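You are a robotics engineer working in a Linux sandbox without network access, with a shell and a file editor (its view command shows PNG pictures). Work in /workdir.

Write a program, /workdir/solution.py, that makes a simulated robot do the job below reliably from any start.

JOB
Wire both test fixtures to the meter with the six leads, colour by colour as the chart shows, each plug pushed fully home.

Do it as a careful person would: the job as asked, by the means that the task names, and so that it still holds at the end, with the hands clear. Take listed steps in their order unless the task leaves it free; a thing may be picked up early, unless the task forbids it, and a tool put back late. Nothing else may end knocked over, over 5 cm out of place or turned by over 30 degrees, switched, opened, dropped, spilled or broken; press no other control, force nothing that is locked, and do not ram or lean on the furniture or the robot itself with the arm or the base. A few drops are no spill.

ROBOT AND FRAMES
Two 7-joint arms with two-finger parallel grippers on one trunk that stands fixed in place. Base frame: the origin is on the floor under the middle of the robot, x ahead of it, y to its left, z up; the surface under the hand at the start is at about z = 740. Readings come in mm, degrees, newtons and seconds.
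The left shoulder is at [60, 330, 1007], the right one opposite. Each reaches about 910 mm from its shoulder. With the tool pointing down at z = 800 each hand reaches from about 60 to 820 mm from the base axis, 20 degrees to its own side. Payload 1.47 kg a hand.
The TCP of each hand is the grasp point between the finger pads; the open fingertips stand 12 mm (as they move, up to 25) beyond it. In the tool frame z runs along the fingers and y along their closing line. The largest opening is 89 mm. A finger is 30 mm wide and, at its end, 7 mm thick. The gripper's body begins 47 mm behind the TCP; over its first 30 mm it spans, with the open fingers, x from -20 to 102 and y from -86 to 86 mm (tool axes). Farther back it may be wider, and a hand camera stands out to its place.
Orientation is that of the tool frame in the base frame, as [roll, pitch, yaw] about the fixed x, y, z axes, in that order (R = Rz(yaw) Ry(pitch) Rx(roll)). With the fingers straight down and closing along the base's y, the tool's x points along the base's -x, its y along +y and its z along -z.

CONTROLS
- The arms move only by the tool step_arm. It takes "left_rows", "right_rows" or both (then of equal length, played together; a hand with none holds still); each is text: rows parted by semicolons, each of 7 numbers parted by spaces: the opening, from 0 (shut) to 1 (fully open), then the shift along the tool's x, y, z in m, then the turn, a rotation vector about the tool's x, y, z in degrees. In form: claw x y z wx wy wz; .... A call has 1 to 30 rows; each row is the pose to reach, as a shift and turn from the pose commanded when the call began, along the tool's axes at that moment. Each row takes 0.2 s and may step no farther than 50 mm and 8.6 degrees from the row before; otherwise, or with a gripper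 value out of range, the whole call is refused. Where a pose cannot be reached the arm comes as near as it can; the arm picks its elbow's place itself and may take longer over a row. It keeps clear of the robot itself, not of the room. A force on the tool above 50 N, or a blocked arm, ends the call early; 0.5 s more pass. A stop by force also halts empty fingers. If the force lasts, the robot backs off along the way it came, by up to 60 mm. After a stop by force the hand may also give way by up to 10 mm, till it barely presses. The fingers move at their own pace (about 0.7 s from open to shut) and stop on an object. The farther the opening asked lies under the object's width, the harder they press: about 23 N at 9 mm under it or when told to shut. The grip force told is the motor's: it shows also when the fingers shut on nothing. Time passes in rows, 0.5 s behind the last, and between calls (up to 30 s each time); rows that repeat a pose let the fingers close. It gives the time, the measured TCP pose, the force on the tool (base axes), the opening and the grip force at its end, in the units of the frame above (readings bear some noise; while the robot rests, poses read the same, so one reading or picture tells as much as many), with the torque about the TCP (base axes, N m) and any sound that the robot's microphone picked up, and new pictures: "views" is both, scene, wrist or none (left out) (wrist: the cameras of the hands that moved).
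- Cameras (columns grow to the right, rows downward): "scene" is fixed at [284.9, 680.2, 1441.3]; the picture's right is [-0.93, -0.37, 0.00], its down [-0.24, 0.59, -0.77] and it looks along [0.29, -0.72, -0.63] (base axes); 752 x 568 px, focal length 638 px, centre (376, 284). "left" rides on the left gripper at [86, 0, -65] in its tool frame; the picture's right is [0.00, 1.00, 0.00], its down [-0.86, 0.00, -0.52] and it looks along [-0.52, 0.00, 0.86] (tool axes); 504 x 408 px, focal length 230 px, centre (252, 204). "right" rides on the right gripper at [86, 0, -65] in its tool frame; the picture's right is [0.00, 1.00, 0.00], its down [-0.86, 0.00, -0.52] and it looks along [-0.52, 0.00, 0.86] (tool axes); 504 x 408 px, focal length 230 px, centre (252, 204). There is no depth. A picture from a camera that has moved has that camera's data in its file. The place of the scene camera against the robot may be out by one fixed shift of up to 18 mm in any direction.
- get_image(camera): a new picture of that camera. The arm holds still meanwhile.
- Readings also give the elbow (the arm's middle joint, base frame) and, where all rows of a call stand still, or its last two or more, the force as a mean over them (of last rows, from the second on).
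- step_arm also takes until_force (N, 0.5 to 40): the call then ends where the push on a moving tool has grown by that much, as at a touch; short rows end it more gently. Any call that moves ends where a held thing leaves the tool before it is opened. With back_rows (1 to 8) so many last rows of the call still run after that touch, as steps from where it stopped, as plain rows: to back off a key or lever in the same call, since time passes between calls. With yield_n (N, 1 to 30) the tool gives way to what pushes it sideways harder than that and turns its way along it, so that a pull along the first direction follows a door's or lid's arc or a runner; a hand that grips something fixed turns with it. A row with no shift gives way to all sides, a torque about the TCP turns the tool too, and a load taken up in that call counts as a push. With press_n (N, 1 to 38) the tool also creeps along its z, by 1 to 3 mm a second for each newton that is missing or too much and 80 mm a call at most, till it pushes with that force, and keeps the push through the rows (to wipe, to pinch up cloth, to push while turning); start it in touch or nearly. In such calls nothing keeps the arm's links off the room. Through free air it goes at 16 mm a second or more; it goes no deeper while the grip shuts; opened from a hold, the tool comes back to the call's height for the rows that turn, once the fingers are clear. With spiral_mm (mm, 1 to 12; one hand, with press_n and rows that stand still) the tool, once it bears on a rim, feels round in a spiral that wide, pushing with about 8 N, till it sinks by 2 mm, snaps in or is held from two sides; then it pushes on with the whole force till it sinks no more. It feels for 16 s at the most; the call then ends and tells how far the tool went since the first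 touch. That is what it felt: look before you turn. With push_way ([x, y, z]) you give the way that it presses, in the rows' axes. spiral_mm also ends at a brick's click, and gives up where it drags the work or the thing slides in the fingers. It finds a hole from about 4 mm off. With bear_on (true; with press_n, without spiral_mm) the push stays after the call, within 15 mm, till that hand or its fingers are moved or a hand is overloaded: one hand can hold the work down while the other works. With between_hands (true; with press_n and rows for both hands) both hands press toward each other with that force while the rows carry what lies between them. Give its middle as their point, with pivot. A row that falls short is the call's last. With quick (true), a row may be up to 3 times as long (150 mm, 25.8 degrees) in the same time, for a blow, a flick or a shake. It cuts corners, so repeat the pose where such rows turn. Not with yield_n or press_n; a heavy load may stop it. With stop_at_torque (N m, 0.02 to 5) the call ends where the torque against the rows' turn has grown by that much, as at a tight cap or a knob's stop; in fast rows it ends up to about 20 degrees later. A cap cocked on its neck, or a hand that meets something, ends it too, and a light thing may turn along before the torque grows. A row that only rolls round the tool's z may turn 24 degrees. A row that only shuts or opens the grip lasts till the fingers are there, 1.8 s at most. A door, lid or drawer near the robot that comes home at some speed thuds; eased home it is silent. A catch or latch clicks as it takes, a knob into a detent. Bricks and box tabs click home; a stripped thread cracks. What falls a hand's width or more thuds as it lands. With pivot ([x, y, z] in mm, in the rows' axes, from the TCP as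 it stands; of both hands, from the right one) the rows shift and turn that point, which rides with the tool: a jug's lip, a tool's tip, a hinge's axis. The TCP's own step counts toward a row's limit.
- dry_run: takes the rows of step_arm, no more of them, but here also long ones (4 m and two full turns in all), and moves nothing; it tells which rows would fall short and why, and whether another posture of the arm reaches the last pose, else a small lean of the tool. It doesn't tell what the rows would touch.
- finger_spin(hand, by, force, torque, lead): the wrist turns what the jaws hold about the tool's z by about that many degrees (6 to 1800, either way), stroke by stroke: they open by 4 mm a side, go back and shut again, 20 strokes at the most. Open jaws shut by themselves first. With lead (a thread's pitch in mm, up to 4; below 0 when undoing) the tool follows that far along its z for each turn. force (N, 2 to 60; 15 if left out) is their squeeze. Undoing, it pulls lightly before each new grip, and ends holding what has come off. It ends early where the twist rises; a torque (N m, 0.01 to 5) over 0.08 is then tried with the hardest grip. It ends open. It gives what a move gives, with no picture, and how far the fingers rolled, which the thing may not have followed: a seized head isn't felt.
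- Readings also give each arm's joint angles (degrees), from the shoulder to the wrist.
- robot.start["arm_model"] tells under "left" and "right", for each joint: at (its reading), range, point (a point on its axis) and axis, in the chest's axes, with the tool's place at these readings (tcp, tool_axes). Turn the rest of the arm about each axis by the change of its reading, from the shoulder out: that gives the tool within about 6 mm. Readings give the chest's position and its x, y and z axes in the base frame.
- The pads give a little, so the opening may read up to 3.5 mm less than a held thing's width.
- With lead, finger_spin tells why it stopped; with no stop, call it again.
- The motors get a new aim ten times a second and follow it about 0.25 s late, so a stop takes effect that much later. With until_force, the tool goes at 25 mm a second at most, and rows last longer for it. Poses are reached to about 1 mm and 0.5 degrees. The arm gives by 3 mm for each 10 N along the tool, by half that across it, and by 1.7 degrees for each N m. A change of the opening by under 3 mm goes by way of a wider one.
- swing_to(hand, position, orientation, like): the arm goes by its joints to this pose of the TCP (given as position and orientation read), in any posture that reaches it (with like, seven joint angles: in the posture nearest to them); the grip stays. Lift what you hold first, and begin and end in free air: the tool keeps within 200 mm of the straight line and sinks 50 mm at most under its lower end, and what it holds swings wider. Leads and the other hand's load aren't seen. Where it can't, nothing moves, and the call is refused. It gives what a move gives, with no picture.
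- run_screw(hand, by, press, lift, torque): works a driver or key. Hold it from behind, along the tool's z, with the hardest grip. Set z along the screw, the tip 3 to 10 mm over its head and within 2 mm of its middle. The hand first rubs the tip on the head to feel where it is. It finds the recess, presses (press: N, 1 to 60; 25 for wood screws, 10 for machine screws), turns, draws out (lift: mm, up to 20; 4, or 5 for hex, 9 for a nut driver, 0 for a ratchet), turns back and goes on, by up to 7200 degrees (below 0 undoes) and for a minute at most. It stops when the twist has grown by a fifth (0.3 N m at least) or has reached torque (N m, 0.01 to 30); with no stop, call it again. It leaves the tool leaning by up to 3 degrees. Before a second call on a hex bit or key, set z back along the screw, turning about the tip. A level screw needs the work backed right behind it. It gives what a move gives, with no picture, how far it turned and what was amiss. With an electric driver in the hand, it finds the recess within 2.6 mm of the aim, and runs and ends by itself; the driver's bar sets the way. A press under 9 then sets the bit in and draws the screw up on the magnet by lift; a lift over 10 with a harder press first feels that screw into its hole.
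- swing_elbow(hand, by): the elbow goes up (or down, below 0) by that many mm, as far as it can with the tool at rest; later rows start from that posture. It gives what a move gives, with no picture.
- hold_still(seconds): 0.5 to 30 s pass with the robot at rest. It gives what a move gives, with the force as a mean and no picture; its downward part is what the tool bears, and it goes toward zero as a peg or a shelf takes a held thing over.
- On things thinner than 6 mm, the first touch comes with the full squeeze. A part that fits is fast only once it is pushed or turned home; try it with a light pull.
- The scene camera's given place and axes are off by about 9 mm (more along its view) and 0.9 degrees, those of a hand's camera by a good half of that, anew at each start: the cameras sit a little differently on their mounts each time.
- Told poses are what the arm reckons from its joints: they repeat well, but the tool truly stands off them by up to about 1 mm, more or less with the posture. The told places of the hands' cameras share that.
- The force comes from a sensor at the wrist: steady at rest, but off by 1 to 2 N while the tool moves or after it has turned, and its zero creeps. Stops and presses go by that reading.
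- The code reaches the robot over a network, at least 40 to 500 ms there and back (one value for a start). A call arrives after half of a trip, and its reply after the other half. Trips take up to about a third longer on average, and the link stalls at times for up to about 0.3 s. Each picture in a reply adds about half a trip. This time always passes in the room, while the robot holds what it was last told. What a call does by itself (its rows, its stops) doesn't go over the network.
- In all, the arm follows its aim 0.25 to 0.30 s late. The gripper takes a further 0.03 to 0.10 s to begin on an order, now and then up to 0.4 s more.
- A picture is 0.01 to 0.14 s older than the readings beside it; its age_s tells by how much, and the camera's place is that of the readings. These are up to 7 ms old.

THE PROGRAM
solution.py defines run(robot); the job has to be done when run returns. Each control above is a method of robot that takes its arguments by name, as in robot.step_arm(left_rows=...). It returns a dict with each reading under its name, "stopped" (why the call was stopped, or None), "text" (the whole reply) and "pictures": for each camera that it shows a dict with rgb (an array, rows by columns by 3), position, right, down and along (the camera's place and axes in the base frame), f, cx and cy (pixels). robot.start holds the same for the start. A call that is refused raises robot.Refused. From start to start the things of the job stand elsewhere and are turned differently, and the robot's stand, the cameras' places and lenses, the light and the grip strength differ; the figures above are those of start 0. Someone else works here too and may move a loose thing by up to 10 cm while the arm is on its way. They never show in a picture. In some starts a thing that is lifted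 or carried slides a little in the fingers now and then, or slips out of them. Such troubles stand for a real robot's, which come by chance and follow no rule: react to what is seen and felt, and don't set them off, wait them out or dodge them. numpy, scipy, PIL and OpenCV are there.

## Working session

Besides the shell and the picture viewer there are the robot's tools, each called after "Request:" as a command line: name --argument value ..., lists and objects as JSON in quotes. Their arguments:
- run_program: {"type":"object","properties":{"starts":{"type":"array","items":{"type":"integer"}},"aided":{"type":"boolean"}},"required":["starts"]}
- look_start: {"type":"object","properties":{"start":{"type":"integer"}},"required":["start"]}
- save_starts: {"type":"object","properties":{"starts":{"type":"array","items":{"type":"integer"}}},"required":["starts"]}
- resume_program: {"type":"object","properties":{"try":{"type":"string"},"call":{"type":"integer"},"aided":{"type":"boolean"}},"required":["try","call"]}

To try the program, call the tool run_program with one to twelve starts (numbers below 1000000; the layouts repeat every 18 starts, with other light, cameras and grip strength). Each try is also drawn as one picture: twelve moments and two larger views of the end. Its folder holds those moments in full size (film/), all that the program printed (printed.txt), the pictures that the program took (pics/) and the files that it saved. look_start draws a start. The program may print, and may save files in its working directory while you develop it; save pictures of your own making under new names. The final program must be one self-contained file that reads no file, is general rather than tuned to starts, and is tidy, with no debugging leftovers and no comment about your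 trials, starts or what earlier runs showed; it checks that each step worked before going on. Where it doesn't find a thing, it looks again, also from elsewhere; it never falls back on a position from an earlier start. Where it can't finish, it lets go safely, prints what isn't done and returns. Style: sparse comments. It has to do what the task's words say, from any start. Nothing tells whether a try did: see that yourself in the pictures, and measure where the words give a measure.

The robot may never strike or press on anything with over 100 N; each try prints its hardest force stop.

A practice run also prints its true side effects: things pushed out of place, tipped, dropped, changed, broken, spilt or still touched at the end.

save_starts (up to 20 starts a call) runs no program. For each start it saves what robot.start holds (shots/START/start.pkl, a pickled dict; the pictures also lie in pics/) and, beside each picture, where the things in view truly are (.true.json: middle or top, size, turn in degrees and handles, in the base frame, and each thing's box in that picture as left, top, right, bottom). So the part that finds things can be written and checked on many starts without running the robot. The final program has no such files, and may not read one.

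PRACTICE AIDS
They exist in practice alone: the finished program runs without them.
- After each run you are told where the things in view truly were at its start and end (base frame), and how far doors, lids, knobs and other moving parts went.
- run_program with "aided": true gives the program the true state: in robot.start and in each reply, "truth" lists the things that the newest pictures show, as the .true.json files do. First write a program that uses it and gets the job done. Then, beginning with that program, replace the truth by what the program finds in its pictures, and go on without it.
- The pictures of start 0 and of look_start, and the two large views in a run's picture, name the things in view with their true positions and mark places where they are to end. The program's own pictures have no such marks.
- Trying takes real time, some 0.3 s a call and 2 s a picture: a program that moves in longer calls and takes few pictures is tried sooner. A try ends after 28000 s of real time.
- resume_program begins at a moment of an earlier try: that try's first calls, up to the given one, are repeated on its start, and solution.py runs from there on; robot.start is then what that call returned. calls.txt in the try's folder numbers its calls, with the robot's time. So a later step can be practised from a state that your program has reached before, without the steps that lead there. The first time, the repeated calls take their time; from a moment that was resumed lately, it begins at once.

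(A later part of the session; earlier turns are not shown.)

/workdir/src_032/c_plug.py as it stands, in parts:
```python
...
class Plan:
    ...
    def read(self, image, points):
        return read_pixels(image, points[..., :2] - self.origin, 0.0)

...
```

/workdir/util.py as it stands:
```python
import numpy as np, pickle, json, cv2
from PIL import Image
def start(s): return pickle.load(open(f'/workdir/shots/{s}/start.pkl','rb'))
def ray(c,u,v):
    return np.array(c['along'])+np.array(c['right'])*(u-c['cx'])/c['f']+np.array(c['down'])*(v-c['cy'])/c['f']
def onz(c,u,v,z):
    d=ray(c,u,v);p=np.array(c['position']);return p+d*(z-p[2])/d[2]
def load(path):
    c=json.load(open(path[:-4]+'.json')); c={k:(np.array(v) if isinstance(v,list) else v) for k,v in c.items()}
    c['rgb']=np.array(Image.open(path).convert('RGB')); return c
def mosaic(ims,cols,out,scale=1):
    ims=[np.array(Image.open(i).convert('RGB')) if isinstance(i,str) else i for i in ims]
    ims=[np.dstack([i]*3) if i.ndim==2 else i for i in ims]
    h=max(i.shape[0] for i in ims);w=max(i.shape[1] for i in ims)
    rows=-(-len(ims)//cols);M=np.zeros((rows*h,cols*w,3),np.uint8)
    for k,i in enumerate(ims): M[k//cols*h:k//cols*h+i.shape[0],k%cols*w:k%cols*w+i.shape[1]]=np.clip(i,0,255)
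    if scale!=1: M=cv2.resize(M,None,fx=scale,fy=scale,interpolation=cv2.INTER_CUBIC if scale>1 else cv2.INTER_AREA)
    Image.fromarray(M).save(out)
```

Request:
run_program --starts '[149,167,148,154,153,158,159,147,160,156,146,152]'

```text
start 149: the program ran to its end; ended at 662 s after 378 calls; force stops 0; side effects: none; picture: runs/033_start149/film.png
truly, at the start (base frame, mm): red test lead middle [425.0, 166.0, 742.0]; red plug middle [561.0, 175.0, 746.0], turned -100.0 degrees; red plug middle [550.0, 112.0, 746.0], turned -100.0 degrees; black test lead middle [474.0, -89.0, 743.0]; black plug middle [588.0, -13.0, 746.0], turned -70.0 degrees; black plug middle [610.0, -74.0, 746.0], turned -70.0 degrees; yellow test lead middle [530.0, 148.0, 744.0]; yellow plug middle [662.0, 161.0, 746.0], turned -96.0 degrees; yellow plug middle [655.0, 97.0, 746.0], turned -96.0 degrees; yellow test lead middle [533.0, -108.0, 745.0]; yellow plug middle [670.0, -139.0, 746.0], turned -129.0 degrees; yellow plug middle [630.0, -189.0, 746.0], turned -129.0 degrees; black test lead middle [412.0, -390.0, 742.0]; black plug middle [541.0, -348.0, 746.0], turned -80.0 degrees; black plug middle [547.0, -411.0, 746.0], turned -85.0 degrees; red test lead middle [504.0, -350.0, 743.0]
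truly, at the end (base frame, mm): red test lead middle [593.0, 119.0, 759.0]; red plug middle [705.0, 213.0, 782.0], turned -78.0 degrees; red plug middle [722.0, 16.0, 782.0], turned -91.0 degrees; black test lead middle [595.0, 62.0, 762.0]; black plug middle [713.0, 177.0, 782.0], turned -78.0 degrees; black plug middle [722.0, -20.0, 782.0], turned -91.0 degrees; yellow test lead middle [599.0, 52.0, 760.0]; yellow plug middle [720.0, 142.0, 782.0], turned -78.0 degrees; yellow test lead middle [593.0, -250.0, 762.0]; yellow plug middle [719.0, -200.0, 782.0], turned -91.0 degrees; yellow plug middle [724.0, -284.0, 782.0], turned -99.0 degrees; black test lead middle [593.0, -231.0, 763.0]; black plug middle [720.0, -164.0, 782.0], turned -91.0 degrees; black plug middle [718.0, -319.0, 782.0], turned -99.0 degrees; red test lead middle [597.0, -235.0, 761.0]; red plug middle [720.0, -128.0, 782.0], turned -91.0 degrees
All twelve plugs are home.

start 167: the program ran to its end; ended at 741 s after 363 calls; force stops 0; side effects: none; picture: runs/033_start167/film.png
truly, at the start (base frame, mm): red test lead middle [425.0, 166.0, 742.0]; red plug middle [561.0, 175.0, 746.0], turned -100.0 degrees; red plug middle [550.0, 112.0, 746.0], turned -100.0 degrees; black test lead middle [474.0, -89.0, 743.0]; black plug middle [588.0, -13.0, 746.0], turned -70.0 degrees; black plug middle [610.0, -73.0, 746.0], turned -70.0 degrees; yellow test lead middle [530.0, 148.0, 744.0]; yellow plug middle [662.0, 161.0, 746.0], turned -96.0 degrees; yellow plug middle [655.0, 97.0, 746.0], turned -96.0 degrees; yellow test lead middle [533.0, -108.0, 745.0]; yellow plug middle [670.0, -139.0, 746.0], turned -129.0 degrees; yellow plug middle [630.0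, -189.0, 746.0], turned -129.0 degrees; black test lead middle [412.0, -390.0, 742.0]; black plug middle [541.0, -348.0, 746.0], turned -80.0 degrees; black plug middle [548.0, -411.0, 746.0], turned -85.0 degrees; red test lead middle [504.0, -350.0, 743.0]
truly, at the end (base frame, mm): red test lead middle [594.0, 120.0, 759.0]; red plug middle [705.0, 213.0, 782.0], turned -78.0 degrees; red plug middle [722.0, 16.0, 782.0], turned -91.0 degrees; black test lead middle [595.0, 62.0, 762.0]; black plug middle [713.0, 177.0, 782.0], turned -78.0 degrees; black plug middle [722.0, -20.0, 782.0], turned -90.0 degrees; yellow test lead middle [599.0, 51.0, 760.0]; yellow plug middle [720.0, 142.0, 782.0], turned -78.0 degrees; yellow plug middle [721.0, -56.0, 782.0], turned -91.0 degrees; yellow test lead middle [593.0, -248.0, 760.0]; yellow plug middle [719.0, -200.0, 782.0], turned -91.0 degrees; yellow plug middle [724.0, -283.0, 782.0], turned -99.0 degrees; black test lead middle [594.0, -228.0, 762.0]; black plug middle [720.0, -164.0, 782.0], turned -91.0 degrees; black plug middle [718.0, -319.0, 782.0], turned -99.0 degrees; red test lead middle [597.0, -237.0, 760.0]
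All twelve plugs are home.

start 148: the program ran to its end; ended at 1022 s after 539 calls; force stops 0; side effects: none; picture: runs/033_start148/film.png
truly, at the start (base frame, mm): red test lead middle [433.0, 331.0, 743.0]; red plug middle [567.0, 359.0, 746.0], turned -92.0 degrees; red plug middle [565.0, 295.0, 746.0], turned -92.0 degrees; black test lead middle [425.0, 57.0, 743.0]; black plug middle [561.0, 89.0, 746.0], turned -90.0 degrees; black plug middle [553.0, 29.0, 746.0], turned -87.0 degrees; yellow test lead middle [375.0, 201.0, 743.0]; yellow plug middle [499.0, 256.0, 746.0], turned -79.0 degrees; yellow plug middle [511.0, 193.0, 746.0], turned -79.0 degrees; yellow test lead middle [424.0, -17.0, 743.0]; yellow plug middle [559.0, -18.0, 746.0], turned -101.0 degrees; yellow plug middle [546.0, -82.0, 746.0], turned -108.0 degrees; black test lead middle [410.0, -406.0, 743.0]; black plug middle [510.0, -314.0, 746.0], turned -61.0 degrees; black plug middle [541.0, -370.0, 746.0], turned -61.0 degrees; red test lead middle [374.0, -206.0, 743.0]
truly, at the end (base frame, mm): red test lead middle [502.0, 221.0, 760.0]; red plug middle [634.0, 298.0, 782.0], turned -93.0 degrees; red plug middle [621.0, 130.0, 782.0], turned -95.0 degrees; black test lead middle [524.0, 96.0, 765.0]; black plug middle [631.0, 262.0, 782.0], turned -93.0 degrees; black plug middle [605.0, -49.0, 782.0], turned -95.0 degrees; yellow test lead middle [498.0, 153.0, 757.0]; yellow plug middle [629.0, 226.0, 782.0], turned -94.0 degrees; yellow plug middle [615.0, 58.0, 782.0], turned -95.0 degrees; yellow test lead middle [514.0, -76.0, 760.0]; yellow plug middle [603.0, -85.0, 782.0], turned -95.0 degrees; yellow plug middle [619.0, -196.0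, 782.0], turned -105.0 degrees; black test lead middle [547.0, -59.0, 778.0]; black plug middle [618.0, 94.0, 782.0], turned -94.0 degrees; black plug middle [610.0, -231.0, 782.0], turned -105.0 degrees; red test lead middle [492.0, -126.0, 759.0]
All twelve plugs are home.

start 154: the program ran to its end; ended at 866 s after 417 calls; force stops 0; side effects: none; picture: runs/033_start154/film.png
truly, at the start (base frame, mm): red test lead middle [420.0, 307.0, 743.0]; red plug middle [557.0, 315.0, 746.0], turned -100.0 degrees; red plug middle [545.0, 252.0, 746.0], turned -100.0 degrees; black test lead middle [410.0, 45.0, 743.0]; black plug middle [546.0, 62.0, 746.0], turned -97.0 degrees; black plug middle [538.0, -2.0, 746.0], turned -97.0 degrees; yellow test lead middle [311.0, 90.0, 742.0]; yellow plug middle [446.0, 108.0, 746.0], turned -96.0 degrees; yellow plug middle [439.0, 44.0, 746.0], turned -96.0 degrees; yellow test lead middle [411.0, -41.0, 743.0]; yellow plug middle [547.0, -39.0, 746.0], turned -103.0 degrees; yellow plug middle [533.0, -101.0, 746.0], turned -103.0 degrees; black test lead middle [430.0, -395.0, 743.0]; black plug middle [555.0, -366.0, 746.0], turned -94.0 degrees; black plug middle [570.0, -424.0, 746.0], turned -89.0 degrees; red test lead middle [438.0, -314.0, 743.0]
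truly, at the end (base frame, mm): red test lead middle [472.0, 153.0, 760.0]; red plug middle [603.0, 241.0, 782.0], turned -89.0 degrees; red plug middle [592.0, 71.0, 782.0], turned -85.0 degrees; black test lead middle [475.0, 108.0, 761.0]; black plug middle [604.0, 205.0, 782.0], turned -89.0 degrees; black plug middle [595.0, 36.0, 782.0], turned -85.0 degrees; yellow test lead middle [477.0, 92.0, 760.0]; yellow plug middle [605.0, 169.0, 782.0], turned -89.0 degrees; yellow plug middle [598.0, 0.0, 782.0], turned -85.0 degrees; yellow test lead middle [508.0, -238.0, 757.0]; yellow plug middle [610.0, -144.0, 782.0], turned -85.0 degrees; yellow plug middle [609.0, -257.0, 782.0], turned -93.0 degrees; black test lead middle [519.0, -196.0, 765.0]; black plug middle [607.0, -108.0, 782.0], turned -85.0 degrees; black plug middle [608.0, -293.0, 782.0], turned -93.0 degrees; red test lead middle [517.0, -188.0, 766.0]
All twelve plugs are home.

start 153: the program ran to its end; ended at 676 s after 404 calls; force stops 0; side effects: none; picture: runs/033_start153/film.png
truly, at the start (base frame, mm): red test lead middle [373.0, 336.0, 743.0]; red plug middle [512.0, 331.0, 746.0], turned -102.0 degrees; red plug middle [490.0, 272.0, 746.0], turned -105.0 degrees; black test lead middle [417.0, 0.0, 743.0]; black plug middle [550.0, 29.0, 746.0], turned -91.0 degrees; black plug middle [549.0, -35.0, 746.0], turned -91.0 degrees; yellow test lead middle [391.0, 237.0, 743.0]; yellow plug middle [520.0, 196.0, 746.0], turned -118.0 degrees; yellow plug middle [488.0, 140.0, 746.0], turned -124.0 degrees; yellow test lead middle [414.0, -83.0, 743.0]; yellow plug middle [550.0, -75.0, 746.0], turned -100.0 degrees; yellow plug middle [539.0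, -138.0, 746.0], turned -100.0 degrees; black test lead middle [335.0, -294.0, 743.0]; black plug middle [467.0, -319.0, 746.0], turned -112.0 degrees; black plug middle [450.0, -363.0, 746.0], turned -104.0 degrees; red test lead middle [430.0, -295.0, 743.0]
truly, at the end (base frame, mm): red test lead middle [480.0, 162.0, 761.0]; red plug middle [590.0, 268.0, 782.0], turned -90.0 degrees; red plug middle [614.0, 72.0, 782.0], turned -92.0 degrees; black test lead middle [480.0, 119.0, 761.0]; black plug middle [590.0, 232.0, 782.0], turned -89.0 degrees; black plug middle [613.0, 36.0, 782.0], turned -92.0 degrees; yellow test lead middle [479.0, 103.0, 760.0]; yellow plug middle [590.0, 196.0, 782.0], turned -90.0 degrees; yellow plug middle [612.0, 0.0, 782.0], turned -92.0 degrees; yellow test lead middle [488.0, -213.0, 757.0]; yellow plug middle [607.0, -144.0, 782.0], turned -92.0 degrees; yellow plug middle [622.0, -273.0, 782.0], turned -95.0 degrees; black test lead middle [492.0, -206.0, 761.0]; black plug middle [608.0, -108.0, 782.0], turned -92.0 degrees; black plug middle [619.0, -309.0, 782.0], turned -95.0 degrees; red test lead middle [503.0, -209.0, 760.0]
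All twelve plugs are home.

start 158: the program ran to its end; ended at 654 s after 384 calls; force stops 0; side effects: none; picture: runs/033_start158/film.png
truly, at the start (base frame, mm): red test lead middle [467.0, 272.0, 744.0]; red plug middle [572.0, 359.0, 746.0], turned -64.0 degrees; red plug middle [599.0, 302.0, 746.0], turned -64.0 degrees; black test lead middle [472.0, 61.0, 743.0]; black plug middle [606.0, 87.0, 746.0], turned -92.0 degrees; black plug middle [601.0, 23.0, 746.0], turned -96.0 degrees; yellow test lead middle [533.0, 267.0, 743.0]; yellow plug middle [663.0, 223.0, 746.0], turned -125.0 degrees; yellow plug middle [626.0, 169.0, 746.0], turned -117.0 degrees; yellow test lead middle [490.0, -29.0, 743.0]; yellow plug middle [620.0, -29.0, 746.0], turned -106.0 degrees; yellow plug middle [616.0, -91.0, 746.0], turned -111.0 degrees; black test lead middle [388.0, -188.0, 739.0]; black plug middle [524.0, -178.0, 746.0], turned -99.0 degrees; black plug middle [513.0, -241.0, 746.0], turned -100.0 degrees; red test lead middle [512.0, -236.0, 743.0]
truly, at the end (base frame, mm): red test lead middle [585.0, 239.0, 759.0]; red plug middle [713.0, 336.0, 782.0], turned -97.0 degrees; red plug middle [696.0, 128.0, 782.0], turned -86.0 degrees; black test lead middle [584.0, 195.0, 761.0]; black plug middle [708.0, 300.0, 782.0], turned -97.0 degrees; black plug middle [699.0, 92.0, 782.0], turned -86.0 degrees; yellow test lead middle [584.0, 173.0, 759.0]; yellow plug middle [704.0, 264.0, 782.0], turned -97.0 degrees; yellow plug middle [701.0, 57.0, 782.0], turned -86.0 degrees; yellow test lead middle [593.0, -162.0, 758.0]; yellow plug middle [712.0, -87.0, 782.0], turned -86.0 degrees; yellow plug middle [728.0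, -210.0, 782.0], turned -89.0 degrees; black test lead middle [597.0, -162.0, 762.0]; black plug middle [710.0, -51.0, 782.0], turned -86.0 degrees; black plug middle [729.0, -246.0, 782.0], turned -89.0 degrees; red test lead middle [606.0, -157.0, 760.0]
All twelve plugs are home.

start 159: the program ran to its end; ended at 756 s after 446 calls; force stops 0; side effects: none; picture: runs/033_start159/film.png
truly, at the start (base frame, mm): red test lead middle [338.0, 383.0, 743.0]; red plug middle [472.0, 405.0, 746.0], turned -94.0 degrees; red plug middle [467.0, 342.0, 746.0], turned -94.0 degrees; black test lead middle [321.0, 96.0, 743.0]; black plug middle [456.0, 115.0, 746.0], turned -96.0 degrees; black plug middle [449.0, 51.0, 746.0], turned -96.0 degrees; yellow test lead middle [346.0, 190.0, 743.0]; yellow plug middle [479.0, 218.0, 746.0], turned -92.0 degrees; yellow plug middle [477.0, 154.0, 746.0], turned -92.0 degrees; yellow test lead middle [401.0, -17.0, 743.0]; yellow plug middle [535.0, 8.0, 746.0], turned -93.0 degrees; yellow plug middle [531.0, -56.0, 746.0], turned -93.0 degrees; black test lead middle [316.0, -273.0, 743.0]; black plug middle [451.0, -255.0, 746.0], turned -96.0 degrees; black plug middle [445.0, -318.0, 746.0], turned -96.0 degrees; red test lead middle [393.0, -161.0, 743.0]
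truly, at the end (base frame, mm): red test lead middle [478.0, 199.0, 767.0]; red plug middle [571.0, 313.0, 782.0], turned -79.0 degrees; red plug middle [574.0, 123.0, 782.0], turned -90.0 degrees; black test lead middle [453.0, 171.0, 760.0]; black plug middle [578.0, 278.0, 782.0], turned -79.0 degrees; black plug middle [574.0, 87.0, 782.0], turned -90.0 degrees; yellow test lead middle [457.0, 144.0, 759.0]; yellow plug middle [585.0, 242.0, 782.0], turned -79.0 degrees; yellow plug middle [573.0, 51.0, 782.0], turned -90.0 degrees; yellow test lead middle [442.0, -155.0, 756.0]; yellow plug middle [573.0, -93.0, 782.0], turned -90.0 degrees; yellow plug middle [562.0, -218.0, 782.0], turned -86.0 degrees; black test lead middle [447.0, -155.0, 760.0]; black plug middle [573.0, -57.0, 782.0], turned -90.0 degrees; black plug middle [565.0, -254.0, 782.0], turned -86.0 degrees; red test lead middle [461.0, -165.0, 761.0]
All twelve plugs are home.

start 147: the program ran to its end; ended at 736 s after 376 calls; force stops 0; side effects: none; picture: runs/033_start147/film.png
truly, at the start (base frame, mm): red test lead middle [498.0, 415.0, 743.0]; red plug middle [629.0, 378.0, 746.0], turned -119.0 degrees; red plug middle [598.0, 322.0, 746.0], turned -119.0 degrees; black test lead middle [506.0, 75.0, 743.0]; black plug middle [633.0, 123.0, 746.0], turned -81.0 degrees; black plug middle [641.0, 59.0, 746.0], turned -88.0 degrees; yellow test lead middle [476.0, 180.0, 743.0]; yellow plug middle [592.0, 250.0, 746.0], turned -72.0 degrees; yellow plug middle [612.0, 189.0, 746.0], turned -72.0 degrees; yellow test lead middle [486.0, 7.0, 743.0]; yellow plug middle [622.0, 8.0, 746.0], turned -102.0 degrees; yellow plug middle [607.0, -55.0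, 746.0], turned -103.0 degrees; black test lead middle [506.0, -298.0, 743.0]; black plug middle [638.0, -253.0, 746.0], turned -80.0 degrees; black plug middle [638.0, -317.0, 746.0], turned -86.0 degrees; red test lead middle [504.0, -261.0, 743.0]
truly, at the end (base frame, mm): red test lead middle [590.0, 225.0, 761.0]; red plug middle [708.0, 329.0, 782.0], turned -91.0 degrees; red plug middle [715.0, 124.0, 782.0], turned -93.0 degrees; black test lead middle [589.0, 188.0, 762.0]; black plug middle [707.0, 293.0, 782.0], turned -90.0 degrees; black plug middle [714.0, 88.0, 782.0], turned -93.0 degrees; yellow test lead middle [588.0, 157.0, 759.0]; yellow plug middle [707.0, 257.0, 782.0], turned -90.0 degrees; yellow plug middle [712.0, 52.0, 782.0], turned -93.0 degrees; yellow test lead middle [588.0, -132.0, 760.0]; yellow plug middle [706.0, -92.0, 782.0], turned -93.0 degrees; yellow plug middle [727.0, -189.0, 782.0], turned -97.0 degrees; black test lead middle [593.0, -126.0, 757.0]; black plug middle [707.0, -56.0, 782.0], turned -93.0 degrees; black plug middle [723.0, -225.0, 782.0], turned -97.0 degrees; red test lead middle [600.0, -134.0, 761.0]
All twelve plugs are home.

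start 160: the program ran to its end; ended at 554 s after 340 calls; force stops 0; side effects: none; picture: runs/033_start160/film.png
truly, at the start (base frame, mm): red test lead middle [464.0, 263.0, 743.0]; red plug middle [598.0, 238.0, 746.0], turned -114.0 degrees; red plug middle [572.0, 180.0, 746.0], turned -114.0 degrees; black test lead middle [466.0, -53.0, 743.0]; black plug middle [600.0, -29.0, 746.0], turned -94.0 degrees; black plug middle [596.0, -93.0, 746.0], turned -94.0 degrees; yellow test lead middle [420.0, 74.0, 743.0]; yellow plug middle [554.0, 100.0, 746.0], turned -92.0 degrees; yellow plug middle [551.0, 36.0, 746.0], turned -92.0 degrees; yellow test lead middle [427.0, -163.0, 743.0]; yellow plug middle [563.0, -158.0, 746.0], turned -102.0 degrees; yellow plug middle [550.0, -221.0, 746.0], turned -102.0 degrees; black test lead middle [452.0, -420.0, 743.0]; black plug middle [588.0, -405.0, 746.0], turned -97.0 degrees; black plug middle [580.0, -469.0, 746.0], turned -97.0 degrees; red test lead middle [426.0, -259.0, 743.0]
truly, at the end (base frame, mm): red test lead middle [560.0, 46.0, 767.0]; red plug middle [663.0, 150.0, 782.0], turned -73.0 degrees; red plug middle [653.0, -21.0, 782.0], turned -86.0 degrees; black test lead middle [543.0, 9.0, 759.0]; black plug middle [673.0, 115.0, 782.0], turned -73.0 degrees; black plug middle [656.0, -57.0, 782.0], turned -86.0 degrees; yellow test lead middle [548.0, -6.0, 761.0]; yellow plug middle [683.0, 81.0, 782.0], turned -74.0 degrees; yellow plug middle [659.0, -92.0, 782.0], turned -86.0 degrees; yellow test lead middle [538.0, -268.0, 757.0]; yellow plug middle [670.0, -236.0, 782.0], turned -86.0 degrees; yellow plug middle [664.0, -321.0, 782.0], turned -101.0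 degrees; black test lead middle [559.0, -257.0, 767.0]; black plug middle [667.0, -200.0, 782.0], turned -85.0 degrees; black plug middle [657.0, -356.0, 782.0], turned -101.0 degrees; red test lead middle [537.0, -270.0, 761.0]
All twelve plugs are home.

start 156: the program ran to its end; ended at 503 s after 322 calls; force stops 0; side effects: none; picture: runs/033_start156/film.png
truly, at the start (base frame, mm): red test lead middle [432.0, 223.0, 743.0]; red plug middle [551.0, 289.0, 746.0], turned -74.0 degrees; red plug middle [569.0, 228.0, 746.0], turned -74.0 degrees; black test lead middle [438.0, -37.0, 744.0]; black plug middle [558.0, 23.0, 746.0], turned -74.0 degrees; black plug middle [575.0, -39.0, 746.0], turned -81.0 degrees; yellow test lead middle [463.0, 72.0, 743.0]; yellow plug middle [570.0, 156.0, 746.0], turned -65.0 degrees; yellow plug middle [596.0, 98.0, 746.0], turned -65.0 degrees; yellow test lead middle [436.0, -99.0, 743.0]; yellow plug middle [570.0, -94.0, 746.0], turned -93.0 degrees; yellow plug middle [561.0, -154.0, 746.0], turned -101.0 degrees; black test lead middle [410.0, -437.0, 743.0]; black plug middle [530.0, -371.0, 746.0], turned -75.0 degrees; black plug middle [547.0, -433.0, 746.0], turned -75.0 degrees; red test lead middle [426.0, -283.0, 743.0]
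truly, at the end (base frame, mm): red test lead middle [543.0, 118.0, 762.0]; red plug middle [671.0, 205.0, 782.0], turned -92.0 degrees; red plug middle [665.0, 25.0, 782.0], turned -93.0 degrees; black test lead middle [542.0, 76.0, 761.0]; black plug middle [669.0, 169.0, 782.0], turned -92.0 degrees; black plug middle [662.0, -11.0, 782.0], turned -93.0 degrees; yellow test lead middle [541.0, 59.0, 761.0]; yellow plug middle [668.0, 133.0, 782.0], turned -92.0 degrees; yellow plug middle [660.0, -47.0, 782.0], turned -94.0 degrees; yellow test lead middle [523.0, -221.0, 758.0]; yellow plug middle [651.0, -190.0, 782.0], turned -94.0 degrees; yellow plug middle [650.0, -287.0, 782.0], turned -96.0 degrees; black test lead middle [546.0, -226.0, 766.0]; black plug middle [653.0, -155.0, 782.0], turned -93.0 degrees; black plug middle [646.0, -322.0, 782.0], turned -97.0 degrees; red test lead middle [532.0, -230.0, 761.0]
All twelve plugs are home.

start 146: the program ran to its end; ended at 531 s after 323 calls; force stops 0; side effects: none; picture: runs/033_start146/film.png
truly, at the start (base frame, mm): red test lead middle [324.0, 230.0, 743.0]; red plug middle [453.0, 270.0, 746.0], turned -86.0 degrees; red plug middle [459.0, 205.0, 746.0], turned -87.0 degrees; black test lead middle [346.0, 2.0, 743.0]; black plug middle [446.0, 94.0, 746.0], turned -61.0 degrees; black plug middle [477.0, 38.0, 746.0], turned -61.0 degrees; yellow test lead middle [395.0, 222.0, 743.0]; yellow plug middle [532.0, 259.0, 746.0], turned -88.0 degrees; yellow plug middle [523.0, 195.0, 746.0], turned -83.0 degrees; yellow test lead middle [363.0, -83.0, 743.0]; yellow plug middle [494.0, -36.0, 746.0], turned -82.0 degrees; yellow plug middle [494.0, -98.0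, 746.0], turned -91.0 degrees; black test lead middle [297.0, -337.0, 743.0]; black plug middle [418.0, -275.0, 746.0], turned -76.0 degrees; black plug middle [433.0, -337.0, 746.0], turned -76.0 degrees; red test lead middle [345.0, -133.0, 744.0]
truly, at the end (base frame, mm): red test lead middle [447.0, 213.0, 759.0]; red plug middle [575.0, 305.0, 782.0], turned -93.0 degrees; red plug middle [566.0, 116.0, 782.0], turned -90.0 degrees; black test lead middle [447.0, 170.0, 761.0]; black plug middle [573.0, 269.0, 782.0], turned -93.0 degrees; black plug middle [566.0, 80.0, 782.0], turned -90.0 degrees; yellow test lead middle [447.0, 152.0, 761.0]; yellow plug middle [571.0, 233.0, 782.0], turned -93.0 degrees; yellow plug middle [566.0, 44.0, 782.0], turned -90.0 degrees; yellow test lead middle [441.0, -129.0, 759.0]; yellow plug middle [566.0, -100.0, 782.0], turned -90.0 degrees; yellow plug middle [570.0, -196.0, 782.0], turned -106.0 degrees; black test lead middle [461.0, -123.0, 765.0]; black plug middle [566.0, -64.0, 782.0], turned -90.0 degrees; black plug middle [560.0, -231.0, 782.0], turned -106.0 degrees; red test lead middle [441.0, -138.0, 759.0]
All twelve plugs are home.

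start 152: the program ran to its end; ended at 740 s after 401 calls; force stops 0; side effects: none; picture: runs/033_start152/film.png
truly, at the start (base frame, mm): red test lead middle [446.0, 117.0, 743.0]; red plug middle [552.0, 202.0, 746.0], turned -64.0 degrees; red plug middle [580.0, 145.0, 746.0], turned -67.0 degrees; black test lead middle [429.0, -87.0, 743.0]; black plug middle [565.0, -93.0, 746.0], turned -106.0 degrees; black plug middle [547.0, -154.0, 746.0], turned -106.0 degrees; yellow test lead middle [377.0, 54.0, 743.0]; yellow plug middle [511.0, 28.0, 746.0], turned -112.0 degrees; yellow plug middle [484.0, -30.0, 746.0], turned -115.0 degrees; yellow test lead middle [401.0, -194.0, 743.0]; yellow plug middle [535.0, -220.0, 746.0], turned -115.0 degrees; yellow plug middle [508.0, -278.0, 746.0], turned -115.0 degrees; black test lead middle [401.0, -456.0, 743.0]; black plug middle [536.0, -441.0, 746.0], turned -98.0 degrees; black plug middle [528.0, -505.0, 746.0], turned -98.0 degrees; red test lead middle [355.0, -375.0, 743.0]
truly, at the end (base frame, mm): red test lead middle [526.0, -31.0, 762.0]; red plug middle [620.0, 82.0, 782.0], turned -80.0 degrees; red plug middle [611.0, -83.0, 782.0], turned -91.0 degrees; black test lead middle [505.0, -62.0, 763.0]; black plug middle [626.0, 46.0, 782.0], turned -80.0 degrees; black plug middle [610.0, -119.0, 782.0], turned -91.0 degrees; yellow test lead middle [497.0, -82.0, 759.0]; yellow plug middle [632.0, 11.0, 782.0], turned -80.0 degrees; yellow plug middle [609.0, -155.0, 782.0], turned -91.0 degrees; yellow test lead middle [495.0, -326.0, 758.0]; yellow plug middle [607.0, -299.0, 782.0], turned -91.0 degrees; yellow plug middle [615.0, -422.0, 782.0], turned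 -88.0 degrees; black test lead middle [495.0, -372.0, 761.0]; black plug middle [607.0, -263.0, 782.0], turned -91.0 degrees; black plug middle [617.0, -458.0, 782.0], turned -88.0 degrees; red test lead middle [502.0, -361.0, 761.0]
All twelve plugs are home.
```

```bash
cd /workdir && grep -E "==|seen|links|plan|SETBACK|shift|!" runs/033_start148/log.txt | head -64 | cut -c1-190
```

```text
[33 53]   seen r(488,-139,15|0.99) r(505,-201,15|0.97)
[33 53]   seen y(552,-14,-10|0.98) y(540,-78,-20|0.97) y(505,195,10|0.95)
[33 53]   seen b(505,-313,30|0.95) b(535,-369,30|0.89) b(553,90,0|0.85) b(538,31,5|0.70)
[33 53]   plan r-201>B2:1.59 y-14>m5:1.64 r-139>m3:1.70 y-78>B0:1.76
[33 53] == red plug at fixture B3 [ 504.8 -201.   746.7] 15.0
[55 90]   seen r(487,-139,15|0.97)
[55 90]   links [95.]
[55 90]   seen y(553,-15,-10|0.98) y(541,-79,-20|0.97) y(505,195,10|0.92)
[55 90]   seen b(505,-314,30|0.93) b(535,-370,30|0.88) b(549,90,0|0.80) b(539,30,5|0.71)
[55 90]   plan r-139>m3:1.58 y-15>m5:1.60 y-79>B0:1.66 b-370>B1:1.74
[55 90] == red plug at meter B [ 487.  -139.   746.7] 15.0
[77 129]   seen y(540,-79,-20|0.97) y(504,195,10|0.93) y(553,-15,-10|0.91)
[77 129]   seen b(504,-314,30|0.91) b(553,90,0|0.90) b(536,-369,30|0.88) b(540,30,5|0.74)
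[77 129]   plan y-79>B0:0.53 b-369>B1:0.61 b-314>m4:1.40 y-15>m5:1.48
[77 129] == yellow plug at fixture B1 [540.  -78.8 746.7] -20.0
[99 166]   seen y(572,-12,-10|0.93) y(504,195,10|0.92)
[99 166]   links [94.  0.]
[99 166]   seen b(548,88,20|0.96) b(536,-369,30|0.92) b(504,-314,30|0.90) b(540,26,25|0.61)
[99 166]   plan y-12>m5:1.77 b-369>B1:1.85 b-314>m4:2.46 b-314>B1:2.93
[99 166] == yellow plug at meter B [572.5 -11.5 746.7] -10.0
[99 166]     shift: right hold 210 behind, skew 0 tilt 1 room 10.0, by [ 16.5 -93.6   0. ] yaw -94 turn 0
[118 205]   seen y(504,195,10|0.92) y(532,-14,30|0.86)
[118 205]   links [ 0. 94.]
[118 205]   seen b(542,20,55|0.96) b(547,88,30|0.93) b(536,-369,30|0.92) b(505,-313,30|0.92)
[118 205]   plan y-14>m5:0.53 b-369>B1:0.61 b-313>m4:1.19 b-313>B1:1.69
[118 205] == yellow plug at meter B [531.8 -14.  746.7] 30.0
[120 209]     shift: right hold 185 behind, skew 0 tilt 1 room 1.5, by [  0. -50.   0.] yaw -115 turn 0
[140 251]   seen y(504,195,10|0.91) y(510,-43,30|0.84)
[140 251]   links [ 0. 94.]
[140 251]   seen b(524,-0,55|0.98) b(505,-313,30|0.93) b(546,87,35|0.92) b(535,-369,30|0.88)
[140 251]   plan y-43>m5:0.53 b-369>B1:0.61 b-313>m4:1.52 b-313>B1:1.70
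[140 251] == yellow plug at meter B [509.5 -42.8 746.7] 30.0
[146 263]     !SETBACK the fingers came down on something
[155 282]   seen y(505,195,10|0.94) y(510,-42,25|0.77)
[155 282]   links [ 0. 91.]
[155 282]   seen b(505,-314,30|0.96) b(527,2,50|0.95) b(547,88,35|0.95) b(536,-369,30|0.87)
[155 282]   plan y-42>m5:0.52 b-369>B1:0.60 b-314>m4:1.60 b-314>B1:1.68
[155 282] == black plug at fixture B2 [ 535.8 -369.2  746.7] 30.0
[177 322]   seen y(503,194,10|0.95) y(510,-41,25|0.77)
[177 322]   links [ 0. 91.]
[177 322]   seen b(520,-298,-35|0.98) b(527,2,50|0.95) b(546,88,35|0.94)
[177 322]   links [ 0. 74.  0.]
[177 322]   plan y-41>m5:1.29 b2>m4:1.50
[177 322] == black plug at meter B [526.8   2.2 746.7] 50.0
[201 362]   seen y(504,194,10|0.92) y(557,-36,30|0.77)
[201 362]   links [ 0. 89.]
[201 362]   plan y-36>m5:1.40
[201 362] == yellow plug at meter B [556.8 -35.5 746.7] 30.0
[201 362]     shift: left hold 75 behind, skew 0 tilt 1 room -1.0, by [-21.8 -48.5   0. ] yaw 27 turn -23
[212 382]     !jerk after 9 [2.3 1.  1.1]
[213 383]     !jerk after 3 [2.7 1.1 0.9]
[226 410]   seen y(504,194,10|0.95) y(564,-42,10|0.84)
[226 410]   links [ 0. 93.]
[226 410]   plan y-42>m5:1.33
[226 410] == yellow plug at meter B [564.2 -41.8 746.7] 10.0
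[226 410]     shift: right hold 200 behind, skew 0 tilt 1 room 5.1, by [ 11.3 -64.    0. ] yaw -111 turn 0
[245 449]   seen y(503,194,10|0.92) y(540,-50,30|0.80)
[245 449]   links [ 0. 92.]
[245 449]   plan y-50>m5:0.10
[245 449] == yellow plug at meter B [539.5 -50.  746.7] 30.0
[247 453]     shift: right hold 0 behind, skew 0 tilt 1 room -1.0, by [ -0.3 -49.2   0. ] yaw 28 turn -14
[251 462]     !SETBACK the fingers came down on something
[260 480]   seen y(504,194,10|0.93) y(540,-49,30|0.80) y(478,-84,30|0.44)
[260 480]   links [ 0. 92. 61.]
```

```bash
cd /workdir && sed -n 1,62p src/d_cable.py; sed -n 123,200p src/d_cable.py
```

```text
TRACE_STEP = 5.0
TRACE_TURNS = np.array([0.0, -4, 4, -9, 9, -16, 16, -26, 26])


def cable_start(plan, plug):
    """Where the cable leaves the plug in the plan, and its direction there."""
    tail, behind = plan.shadow(plan.view.project(plug.at(-BARREL - TAIL - np.array([0.0, 10.0]))))
    return tail[:2], yaw_of(behind - tail)


def follow(plan, plug, length):
    """Beam search along a plug's cable. Yields after each step the paths, their directions and mean support."""
    support = np.maximum(cv2.GaussianBlur(plan.lines[plug.colour], (0, 0), 0.8), 0.45 * (plan.any + 1 - plan.seen))
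    start, yaw = cable_start(plan, plug)
    paths, yaws, totals = start[None, None], np.array([yaw]), np.zeros(1)
    for count in range(1, int(length / TRACE_STEP) + 1):
        parents = np.repeat(np.arange(len(yaws)), len(TRACE_TURNS))
        turns = np.tile(TRACE_TURNS, len(yaws))
        yaws = yaws[parents] + turns
        points = paths[parents, -1] + TRACE_STEP * np.c_[np.cos(np.radians(yaws)), np.sin(np.radians(yaws))]
        totals = totals[parents] + plan.read(support, points) - (turns / 30) ** 2
        order = np.argsort(-totals)
        cells = np.round(np.c_[points / 3, yaws % 360 / 12]) @ [1e6, 1e2, 1]
        keep = order[np.sort(np.unique(cells[order], return_index=True)[1])[:700]]
        paths = np.concatenate([paths[parents[keep]], points[keep, None]], axis=1)
        yaws, totals = yaws[keep], totals[keep]
        yield paths, yaws, totals / count


def trace(plan, plug, length):
    """The likeliest course of the first stretch of a plug's cable, and its support."""
    *_, (paths, _, supports) = follow(plan, plug, length)
    return paths[0], float(supports[0])


def links(plan, seated, others):
    """For each of the other plugs, the support for a whole cable that runs there from the seated one."""
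    ends = [cable_start(plan, other) for other in others]
    length = CABLE + (cable_start(plan, seated)[0] - seated.at(-BARREL - TAIL)[:2]) @ heading(seated.yaw)[:2]
    best = np.zeros(len(others))
    for paths, yaws, supports in follow(plan, seated, length + 50):
        misfit = abs((paths.shape[1] - 1) * TRACE_STEP - length)
        for k, (point, yaw) in enumerate(ends):
            there = (np.linalg.norm(paths[:, -1] - point, axis=1) < 5) & (np.abs(wrap(yaws - yaw - 180)) < 40)
            if misfit < 80 and there.any():
                best[k] = max(best[k], supports[there].max() - 0.3 * (misfit / 70) ** 2)
    return best


def far_end(plan, seated):
    """Where the other plug of a lead should lie, going by its cable."""
    path, _ = trace(plan, seated, CABLE + BARREL / 2)
    return Plug.around(seated.colour, at_height(path[-1], plan.z), yaw_of(path[-1] - path[-7]))


def course(plan, plug):
    """A plug and its half of the lead, as a line."""
    return spaced([plug.at(PIN), plug.at(-BARREL), *trace(plan, plug, CABLE / 2)[0]])


def spaced(corners):
    """Evenly spaced points along a line, seen from above."""
    corners = np.array([corner[:2] for corner in corners])
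    run = np.r_[0, np.cumsum(np.linalg.norm(np.diff(corners, axis=0), axis=1))]
    steps = np.arange(0, run[-1], TRACE_STEP)
    return np.c_[np.interp(steps, run, corners[:, 0]), np.interp(steps, run, corners[:, 1])]
```

```bash
cd /workdir && cat top.py; cat dev.py | head -60; python3 top.py 033_start148:150-180 over 2 1.0 400
```

```text
from dev import *
# top.py run:from-to[,run:from-to] pattern[,pattern] [cols] [scale] [half width]
ims=[];H=int(sys.argv[5]) if len(sys.argv)>5 else 220
for spec in sys.argv[1].split(','):
    run,rng=(spec.split(':')+['0-9999'])[:2];a,b=map(int,rng.split('-'))
    fs=sorted(f for p in sys.argv[2].split(',') for f in glob.glob(f'runs/{run}/v*_{p}*.pkl') if a<=int(os.path.basename(f)[1:].split('_')[0])<=b)
    for v in map(kept,fs):
        m=v.boxes['meter'].centre
        y,x=np.meshgrid(v.position[1]+np.arange(H,-H,-1.),m[0]+np.arange(50,-300,-1.))
        ims.append(label(v.sample(balanced(v),np.dstack([x,y,0*x+746]),0)*1.2,run.split('start')[1]+':'+v.name))
mosaic(ims,int(sys.argv[3]) if len(sys.argv)>3 else 4,'tmp/a.png',float(sys.argv[4]) if len(sys.argv)>4 else .8)
import glob,time,sys,os
from util import *
for f in sorted(glob.glob('/workdir/src/[a-g]_*.py')): exec(compile(open(f).read(),f,'exec'))
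LOG=print
np.set_printoptions(precision=1,suppress=True,linewidth=200)
CAM=np.array([[0,1,0],[-.857,0,-.515],[-.515,0,.857]]).T
def mkview(path,mount=np.zeros(6),width=89):
    c=load(path);R=np.array([c['right'],c['down'],c['along']]).T@CAM.T
    return View(c,mount,c['position']-R@[86,0,-65],R,width)
def draw(view,plugs,k=2):
    im=cv2.resize(view.rgb,None,fx=k,fy=k,interpolation=cv2.INTER_CUBIC).clip(0,255).astype(np.uint8)
    for p in plugs:
        for u in (view.project(p.place(outline(view,p)[0]))+.5)*k-.5: cv2.circle(im,tuple(map(int,u.round())),0 if k<3 else 1,(0,255,0),-1)
        cv2.putText(im,'%s%.2f'%(p.colour[0],p.score),tuple(map(int,view.project(p.at(35))*k)),0,.45,(255,255,255),1)
    return im
def kept(path):
    d=pickle.load(open(path,'rb'));d['rgb']=cv2.imdecode(d['rgb'],1)
    v=View(d,d['mount'],d['tcp'],d['tool'],d['width']);v.d=d
    v.plug=Plug(*d['plug']) if d['plug'] else None
    v.boxes={n:Box(n,*b) for n,b in d['boxes'].items()};v.name=os.path.basename(path)[1:-4]
    return v
def label(im,t):
    im=np.ascontiguousarray(np.clip(im,0,255).astype(np.uint8));cv2.putText(im,t,(3,14),0,.5,(255,255,255),1);return im
```

View /workdir/tmp/a.png

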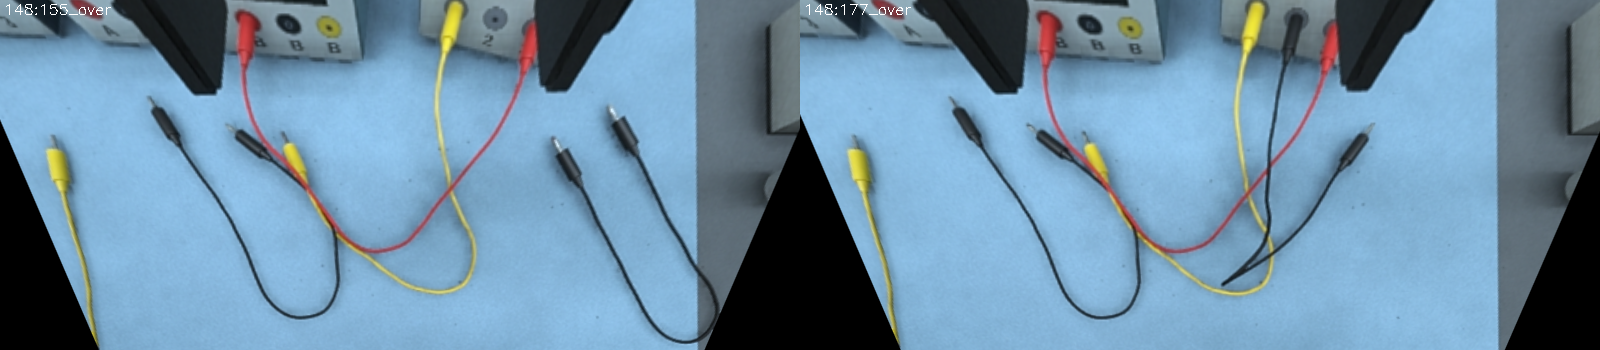

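```bash
cd /workdir && cat > t27.py <<'EOF'
import glob,re,sys,numpy as np
top=[];sec=[]
for f in sorted(glob.glob('runs/0*/log.txt')):
    n=int(f.split('/')[1][:3])
    if n<21: continue
    L=open(f).read().split('\n')
    for i,l in enumerate(L):
        m=re.search(r'links \[(.*)\]',l)
        if m:
            v=sorted(map(float,m.group(1).split()))[::-1]
            top.append(v[0]);sec+=v[1:2]
            if v[0]<80 or (len(v)>1 and v[1]>66): print(f[5:-8],L[i-1][:130].replace('  seen',''),m.group(1))
print(np.histogram(top,[0,1,60,68,75,80,85,90,101])[0],np.histogram(sec,[0,1,60,68,75,80,85,90,101])[0])
EOF
python3 t27.py | cut -c1-170 | awk '{c[$1]++; if (c[$1]<=3) print}'
```

```text
021_start39 [89 158]  b(633,-320,-25|0.96) b(624,117,55|0.91) 89. 87.
021_start39 [109 190]  b(625,117,55|0.93) b(634,-320,-50|0.92) 87. 90.
021_start39 [133 231]  b(634,-316,-60|0.99) b(626,115,55|0.98) 85. 86.
022_start38 [221 404]  b(472,33,30|0.92) b(440,87,30|0.88) b(438,-22,90|0.84) 67.  0. 83.
022_start52 [344 589]  b(596,-29,-10|0.76) 79.
023_start44 [136 235]  b(530,-511,-35|0.94) b(541,-154,-15|0.85) b(560,-93,-15|0.77) 79.  0.  0.
023_start44 [159 282]  b(531,-511,-40|0.96) b(542,-154,-15|0.86) b(560,-92,-15|0.77) 78.  0.  0.
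023_start45 [150 264]  b(544,29,0|0.84) b(539,-34,0|0.78) b(491,-263,-30|0.63) b(469,-247,-10|0.53)  0.  0. 92. 84.
023_start49 [139 286]  b(602,-293,-40|0.84) b(565,96,-10|0.78) b(552,33,-10|0.78) 76.  0.  0.
023_start57 [92 160]  b(633,-320,-20|0.99) b(624,116,55|0.98) b(544,-109,-160|0.45) 91. 89.  0.
023_start57 [114 194]  b(624,115,55|0.97) b(634,-321,-50|0.96) 88. 91.
023_start57 [138 235]  b(632,-314,-60|1.00) b(624,116,55|0.98) 87. 88.
023_start58 [147 303]  y(506,190,10|0.89) 0.
023_start58 [149 307]  y(507,191,10|0.93) y(496,254,10|0.89) 0. 0.
024_start55 [139 228]  b(526,-392,-60|0.93) b(480,-81,-20|0.92) b(501,-21,-20|0.88) 77.  0.  0.
024_start76 [93 162]  y(542,-82,-20|0.96) 0.
024_start76 [95 165]  y(495,249,65|0.94) y(554,-17,-10|0.87) y(541,-80,-20|0.72) 95. 75.  0.
032_start116 [194 378]  b(562,-90,-20|0.86) 79.
032_start116 [219 429]  b(562,-89,-20|0.88) 78.
032_start116 [243 474]  b(562,-90,-20|0.88) 78.
032_start130 [334 618]  b(457,-127,-180|0.51) b(559,-88,40|0.43) 80. 85.
032_start93 [99 163]  b(623,117,55|0.97) b(632,-319,-20|0.93) b(661,9,75|0.75) b(547,-105,-160|0.52) 89. 90.  0.  0.
032_start93 [122 199]  b(634,-323,-50|0.96) b(623,116,55|0.95) b(661,8,75|0.81) 89. 88.  0.
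032_start93 [148 242]  b(622,116,55|0.98) b(635,-320,-60|0.98) b(662,10,75|0.54) 87. 88.  0.
033_start147 [98 181]  b(633,-319,-20|0.99) b(622,116,55|0.94) b(548,-106,-160|0.56) 90. 89.  0.
033_start147 [122 222]  b(634,-322,-50|0.95) b(623,117,55|0.95) 89. 88.
033_start147 [148 270]  b(633,-316,-60|0.99) b(623,117,55|0.96) 79. 86.
033_start148 [177 322]  b(520,-298,-35|0.98) b(527,2,50|0.95) b(546,88,35|0.94)  0. 74.  0.
033_start148 [500 949]  b(518,48,45|0.90) b(467,-83,-160|0.43) 0. 0.
033_start158 [200 340]  b(472,-70,-70|0.96) b(600,85,0|0.85) b(596,22,-5|0.81) 81. 79. 77.
033_start159 [232 397]  r(456,-195,-35|0.85) r(428,-172,-30|0.48) 90. 83.
[  4   0   0   1   8  37 140 562] [194   1   3   0   3   3  11   0]
```

```bash
cd /workdir && grep -n "class Plan" -A75 src/c_plug.py
```

```text
121:class Plan:
122-    """A picture redrawn from above, 1 mm to the cell, with soft masks of each colour's bodies and thin lines."""
123-
124-    def __init__(self, view, z, solids, reach):
125-        self.view, self.z = view, z
126-        self.origin = np.round(view.position[:2]) - reach
127-        self.cells = np.dstack(np.meshgrid(*[np.arange(2.0 * reach)] * 2)) + self.origin
128-        pixels = view.project(np.insert(self.cells, 2, z, axis=2))
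129-        self.seen = 1 - read_pixels(view.cover(solids + view.fingers(3.0)), pixels, 1.0)
130-        self.rgb = cv2.GaussianBlur(read_pixels(balanced(view), pixels, 0.0), (0, 0), 0.6)
131-        masks, lines, self.on_mat = unmixed(self.rgb, view.position[2] - z < 200)
132-        self.masks = dict(zip(COLOURS, np.float32(masks * self.seen)))
133-        self.lines = dict(zip(COLOURS, np.float32(lines * self.seen)))
134-        self.solid = np.minimum(sum(self.masks.values()), 1)
135-        self.any = np.maximum.reduce([self.solid, *self.lines.values()])
136-
137-    def read(self, image, points):
138-        return read_pixels(image, points[..., :2] - self.origin, 0.0)
139-
140-    def shadow(self, pixels):
141-        return self.view.meet(pixels, self.z)
142-
143-    def match(self, middle, yaw, reach):
144-        """Of each colour, the plug near this spot and with this yaw that explains the masks best."""
145-        view, plug, shifts = self.view, Plug.around("black", middle, yaw), reach * NEARBY
146-        points, normals, pin = outline(view, plug)
147-        scale = view.f / ((middle - view.position) @ view.axes[:, 2])
148-        edge, out = view.project(plug.place(points[~pin])), normals[~pin] * scale
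149-        barrel = points[~pin, 0] > -BARREL
150-        behind, before = (view.project(plug.at(np.linspace(x, x + 20, 8))) for x in (-BARREL - TAIL - 22, PIN))
151-        body, halo, behind, before = (self.shadow(pixels) + shifts[:, None] for pixels in (
152-            np.concatenate([edge - 1.6 * out, (edge - 4.5 * out)[barrel]]), edge + 1.8 * out, behind, before))
153-
154-        def mean(image, places):
155-            return self.read(image, places).mean(axis=1)
156-
157-        shape = mean(self.solid, body) - 0.25 * mean(self.solid, halo) - 0.6
158-        for colour in COLOURS:
159-            mask, line = self.masks[colour], self.lines[colour]
160-            cable = mean(line, behind) - mean(line, before)
161-            scores = shape + 0.4 * mean(mask, body) - 0.55 * mean(mask, halo) + 0.2 * cable
162-            trust = 0.7 + 0.3 * self.read(self.on_mat, middle[None])[0]
163-            yield Plug(colour, plug.shoulder + shifts[scores.argmax()], plug.yaw, 0.0, float(scores.max() * trust))
164-
165-    def plugs(self, near=None):
166-        """The loose plugs, the best match first."""
167-        body = cv2.GaussianBlur(self.solid, (0, 0), 5)
168-        rows, columns = np.nonzero((body > 0.6) & (body == ndimage.maximum_filter(body, 11)))
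169-        order = np.argsort(-(body + self.on_mat)[rows, columns])
170-        spots = [at_height(self.origin + (columns[k], rows[k]), self.z) for k in order]
171-        found = []
172-        for spot in [s for s in spots if near is None or flat_distance(s, near) < 40][:20]:
173-            rough = best_first(plug for yaw in range(0, 360, 15) for plug in self.match(spot, yaw, 7))[:4]
174-            found += [plug for p in rough if p.score > 0.2 for turn in (-5, 0, 5)
175-                      for plug in self.match(p.middle, p.yaw + turn, 3)]
176-        kept = []
177-        for plug in best_first(p for p in found if p.score > PLUG_SCORE):
178-            rivals = [k for k in kept if gap(plug.spine, k.spine) < 7]
179-            if all(k.colour != plug.colour and k.score < plug.score + 0.12 for k in rivals):
180-                kept.append(plug)
181-        return kept
182-
183-
184-def edge_images(view, colour):
185-    """Two pictures that brighten outward across the edge of the barrel and of the pin."""
186-    rgb = cv2.GaussianBlur(balanced(view), (0, 0), 0.7) + 8
187-    pin = np.log(rgb[..., 2] / rgb[..., 0])
188-    if colour == "black":
189-        return np.log(np.maximum(0.5 * (rgb[..., 1] + rgb[..., 2] - rgb[..., 0]), 4)) * 0.7, pin
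190-    other = rgb[..., 2] if colour == "yellow" else rgb[..., 1]
191-    return (other - rgb[..., 0]) / 130, pin
192-
193-
194-def seek_outline(view, plug, shifts, front=PIN):
195-    """The plug after the shift that puts its outline best on the picture's edges."""
196-    points, normals, pin = outline(view, plug, front)
```

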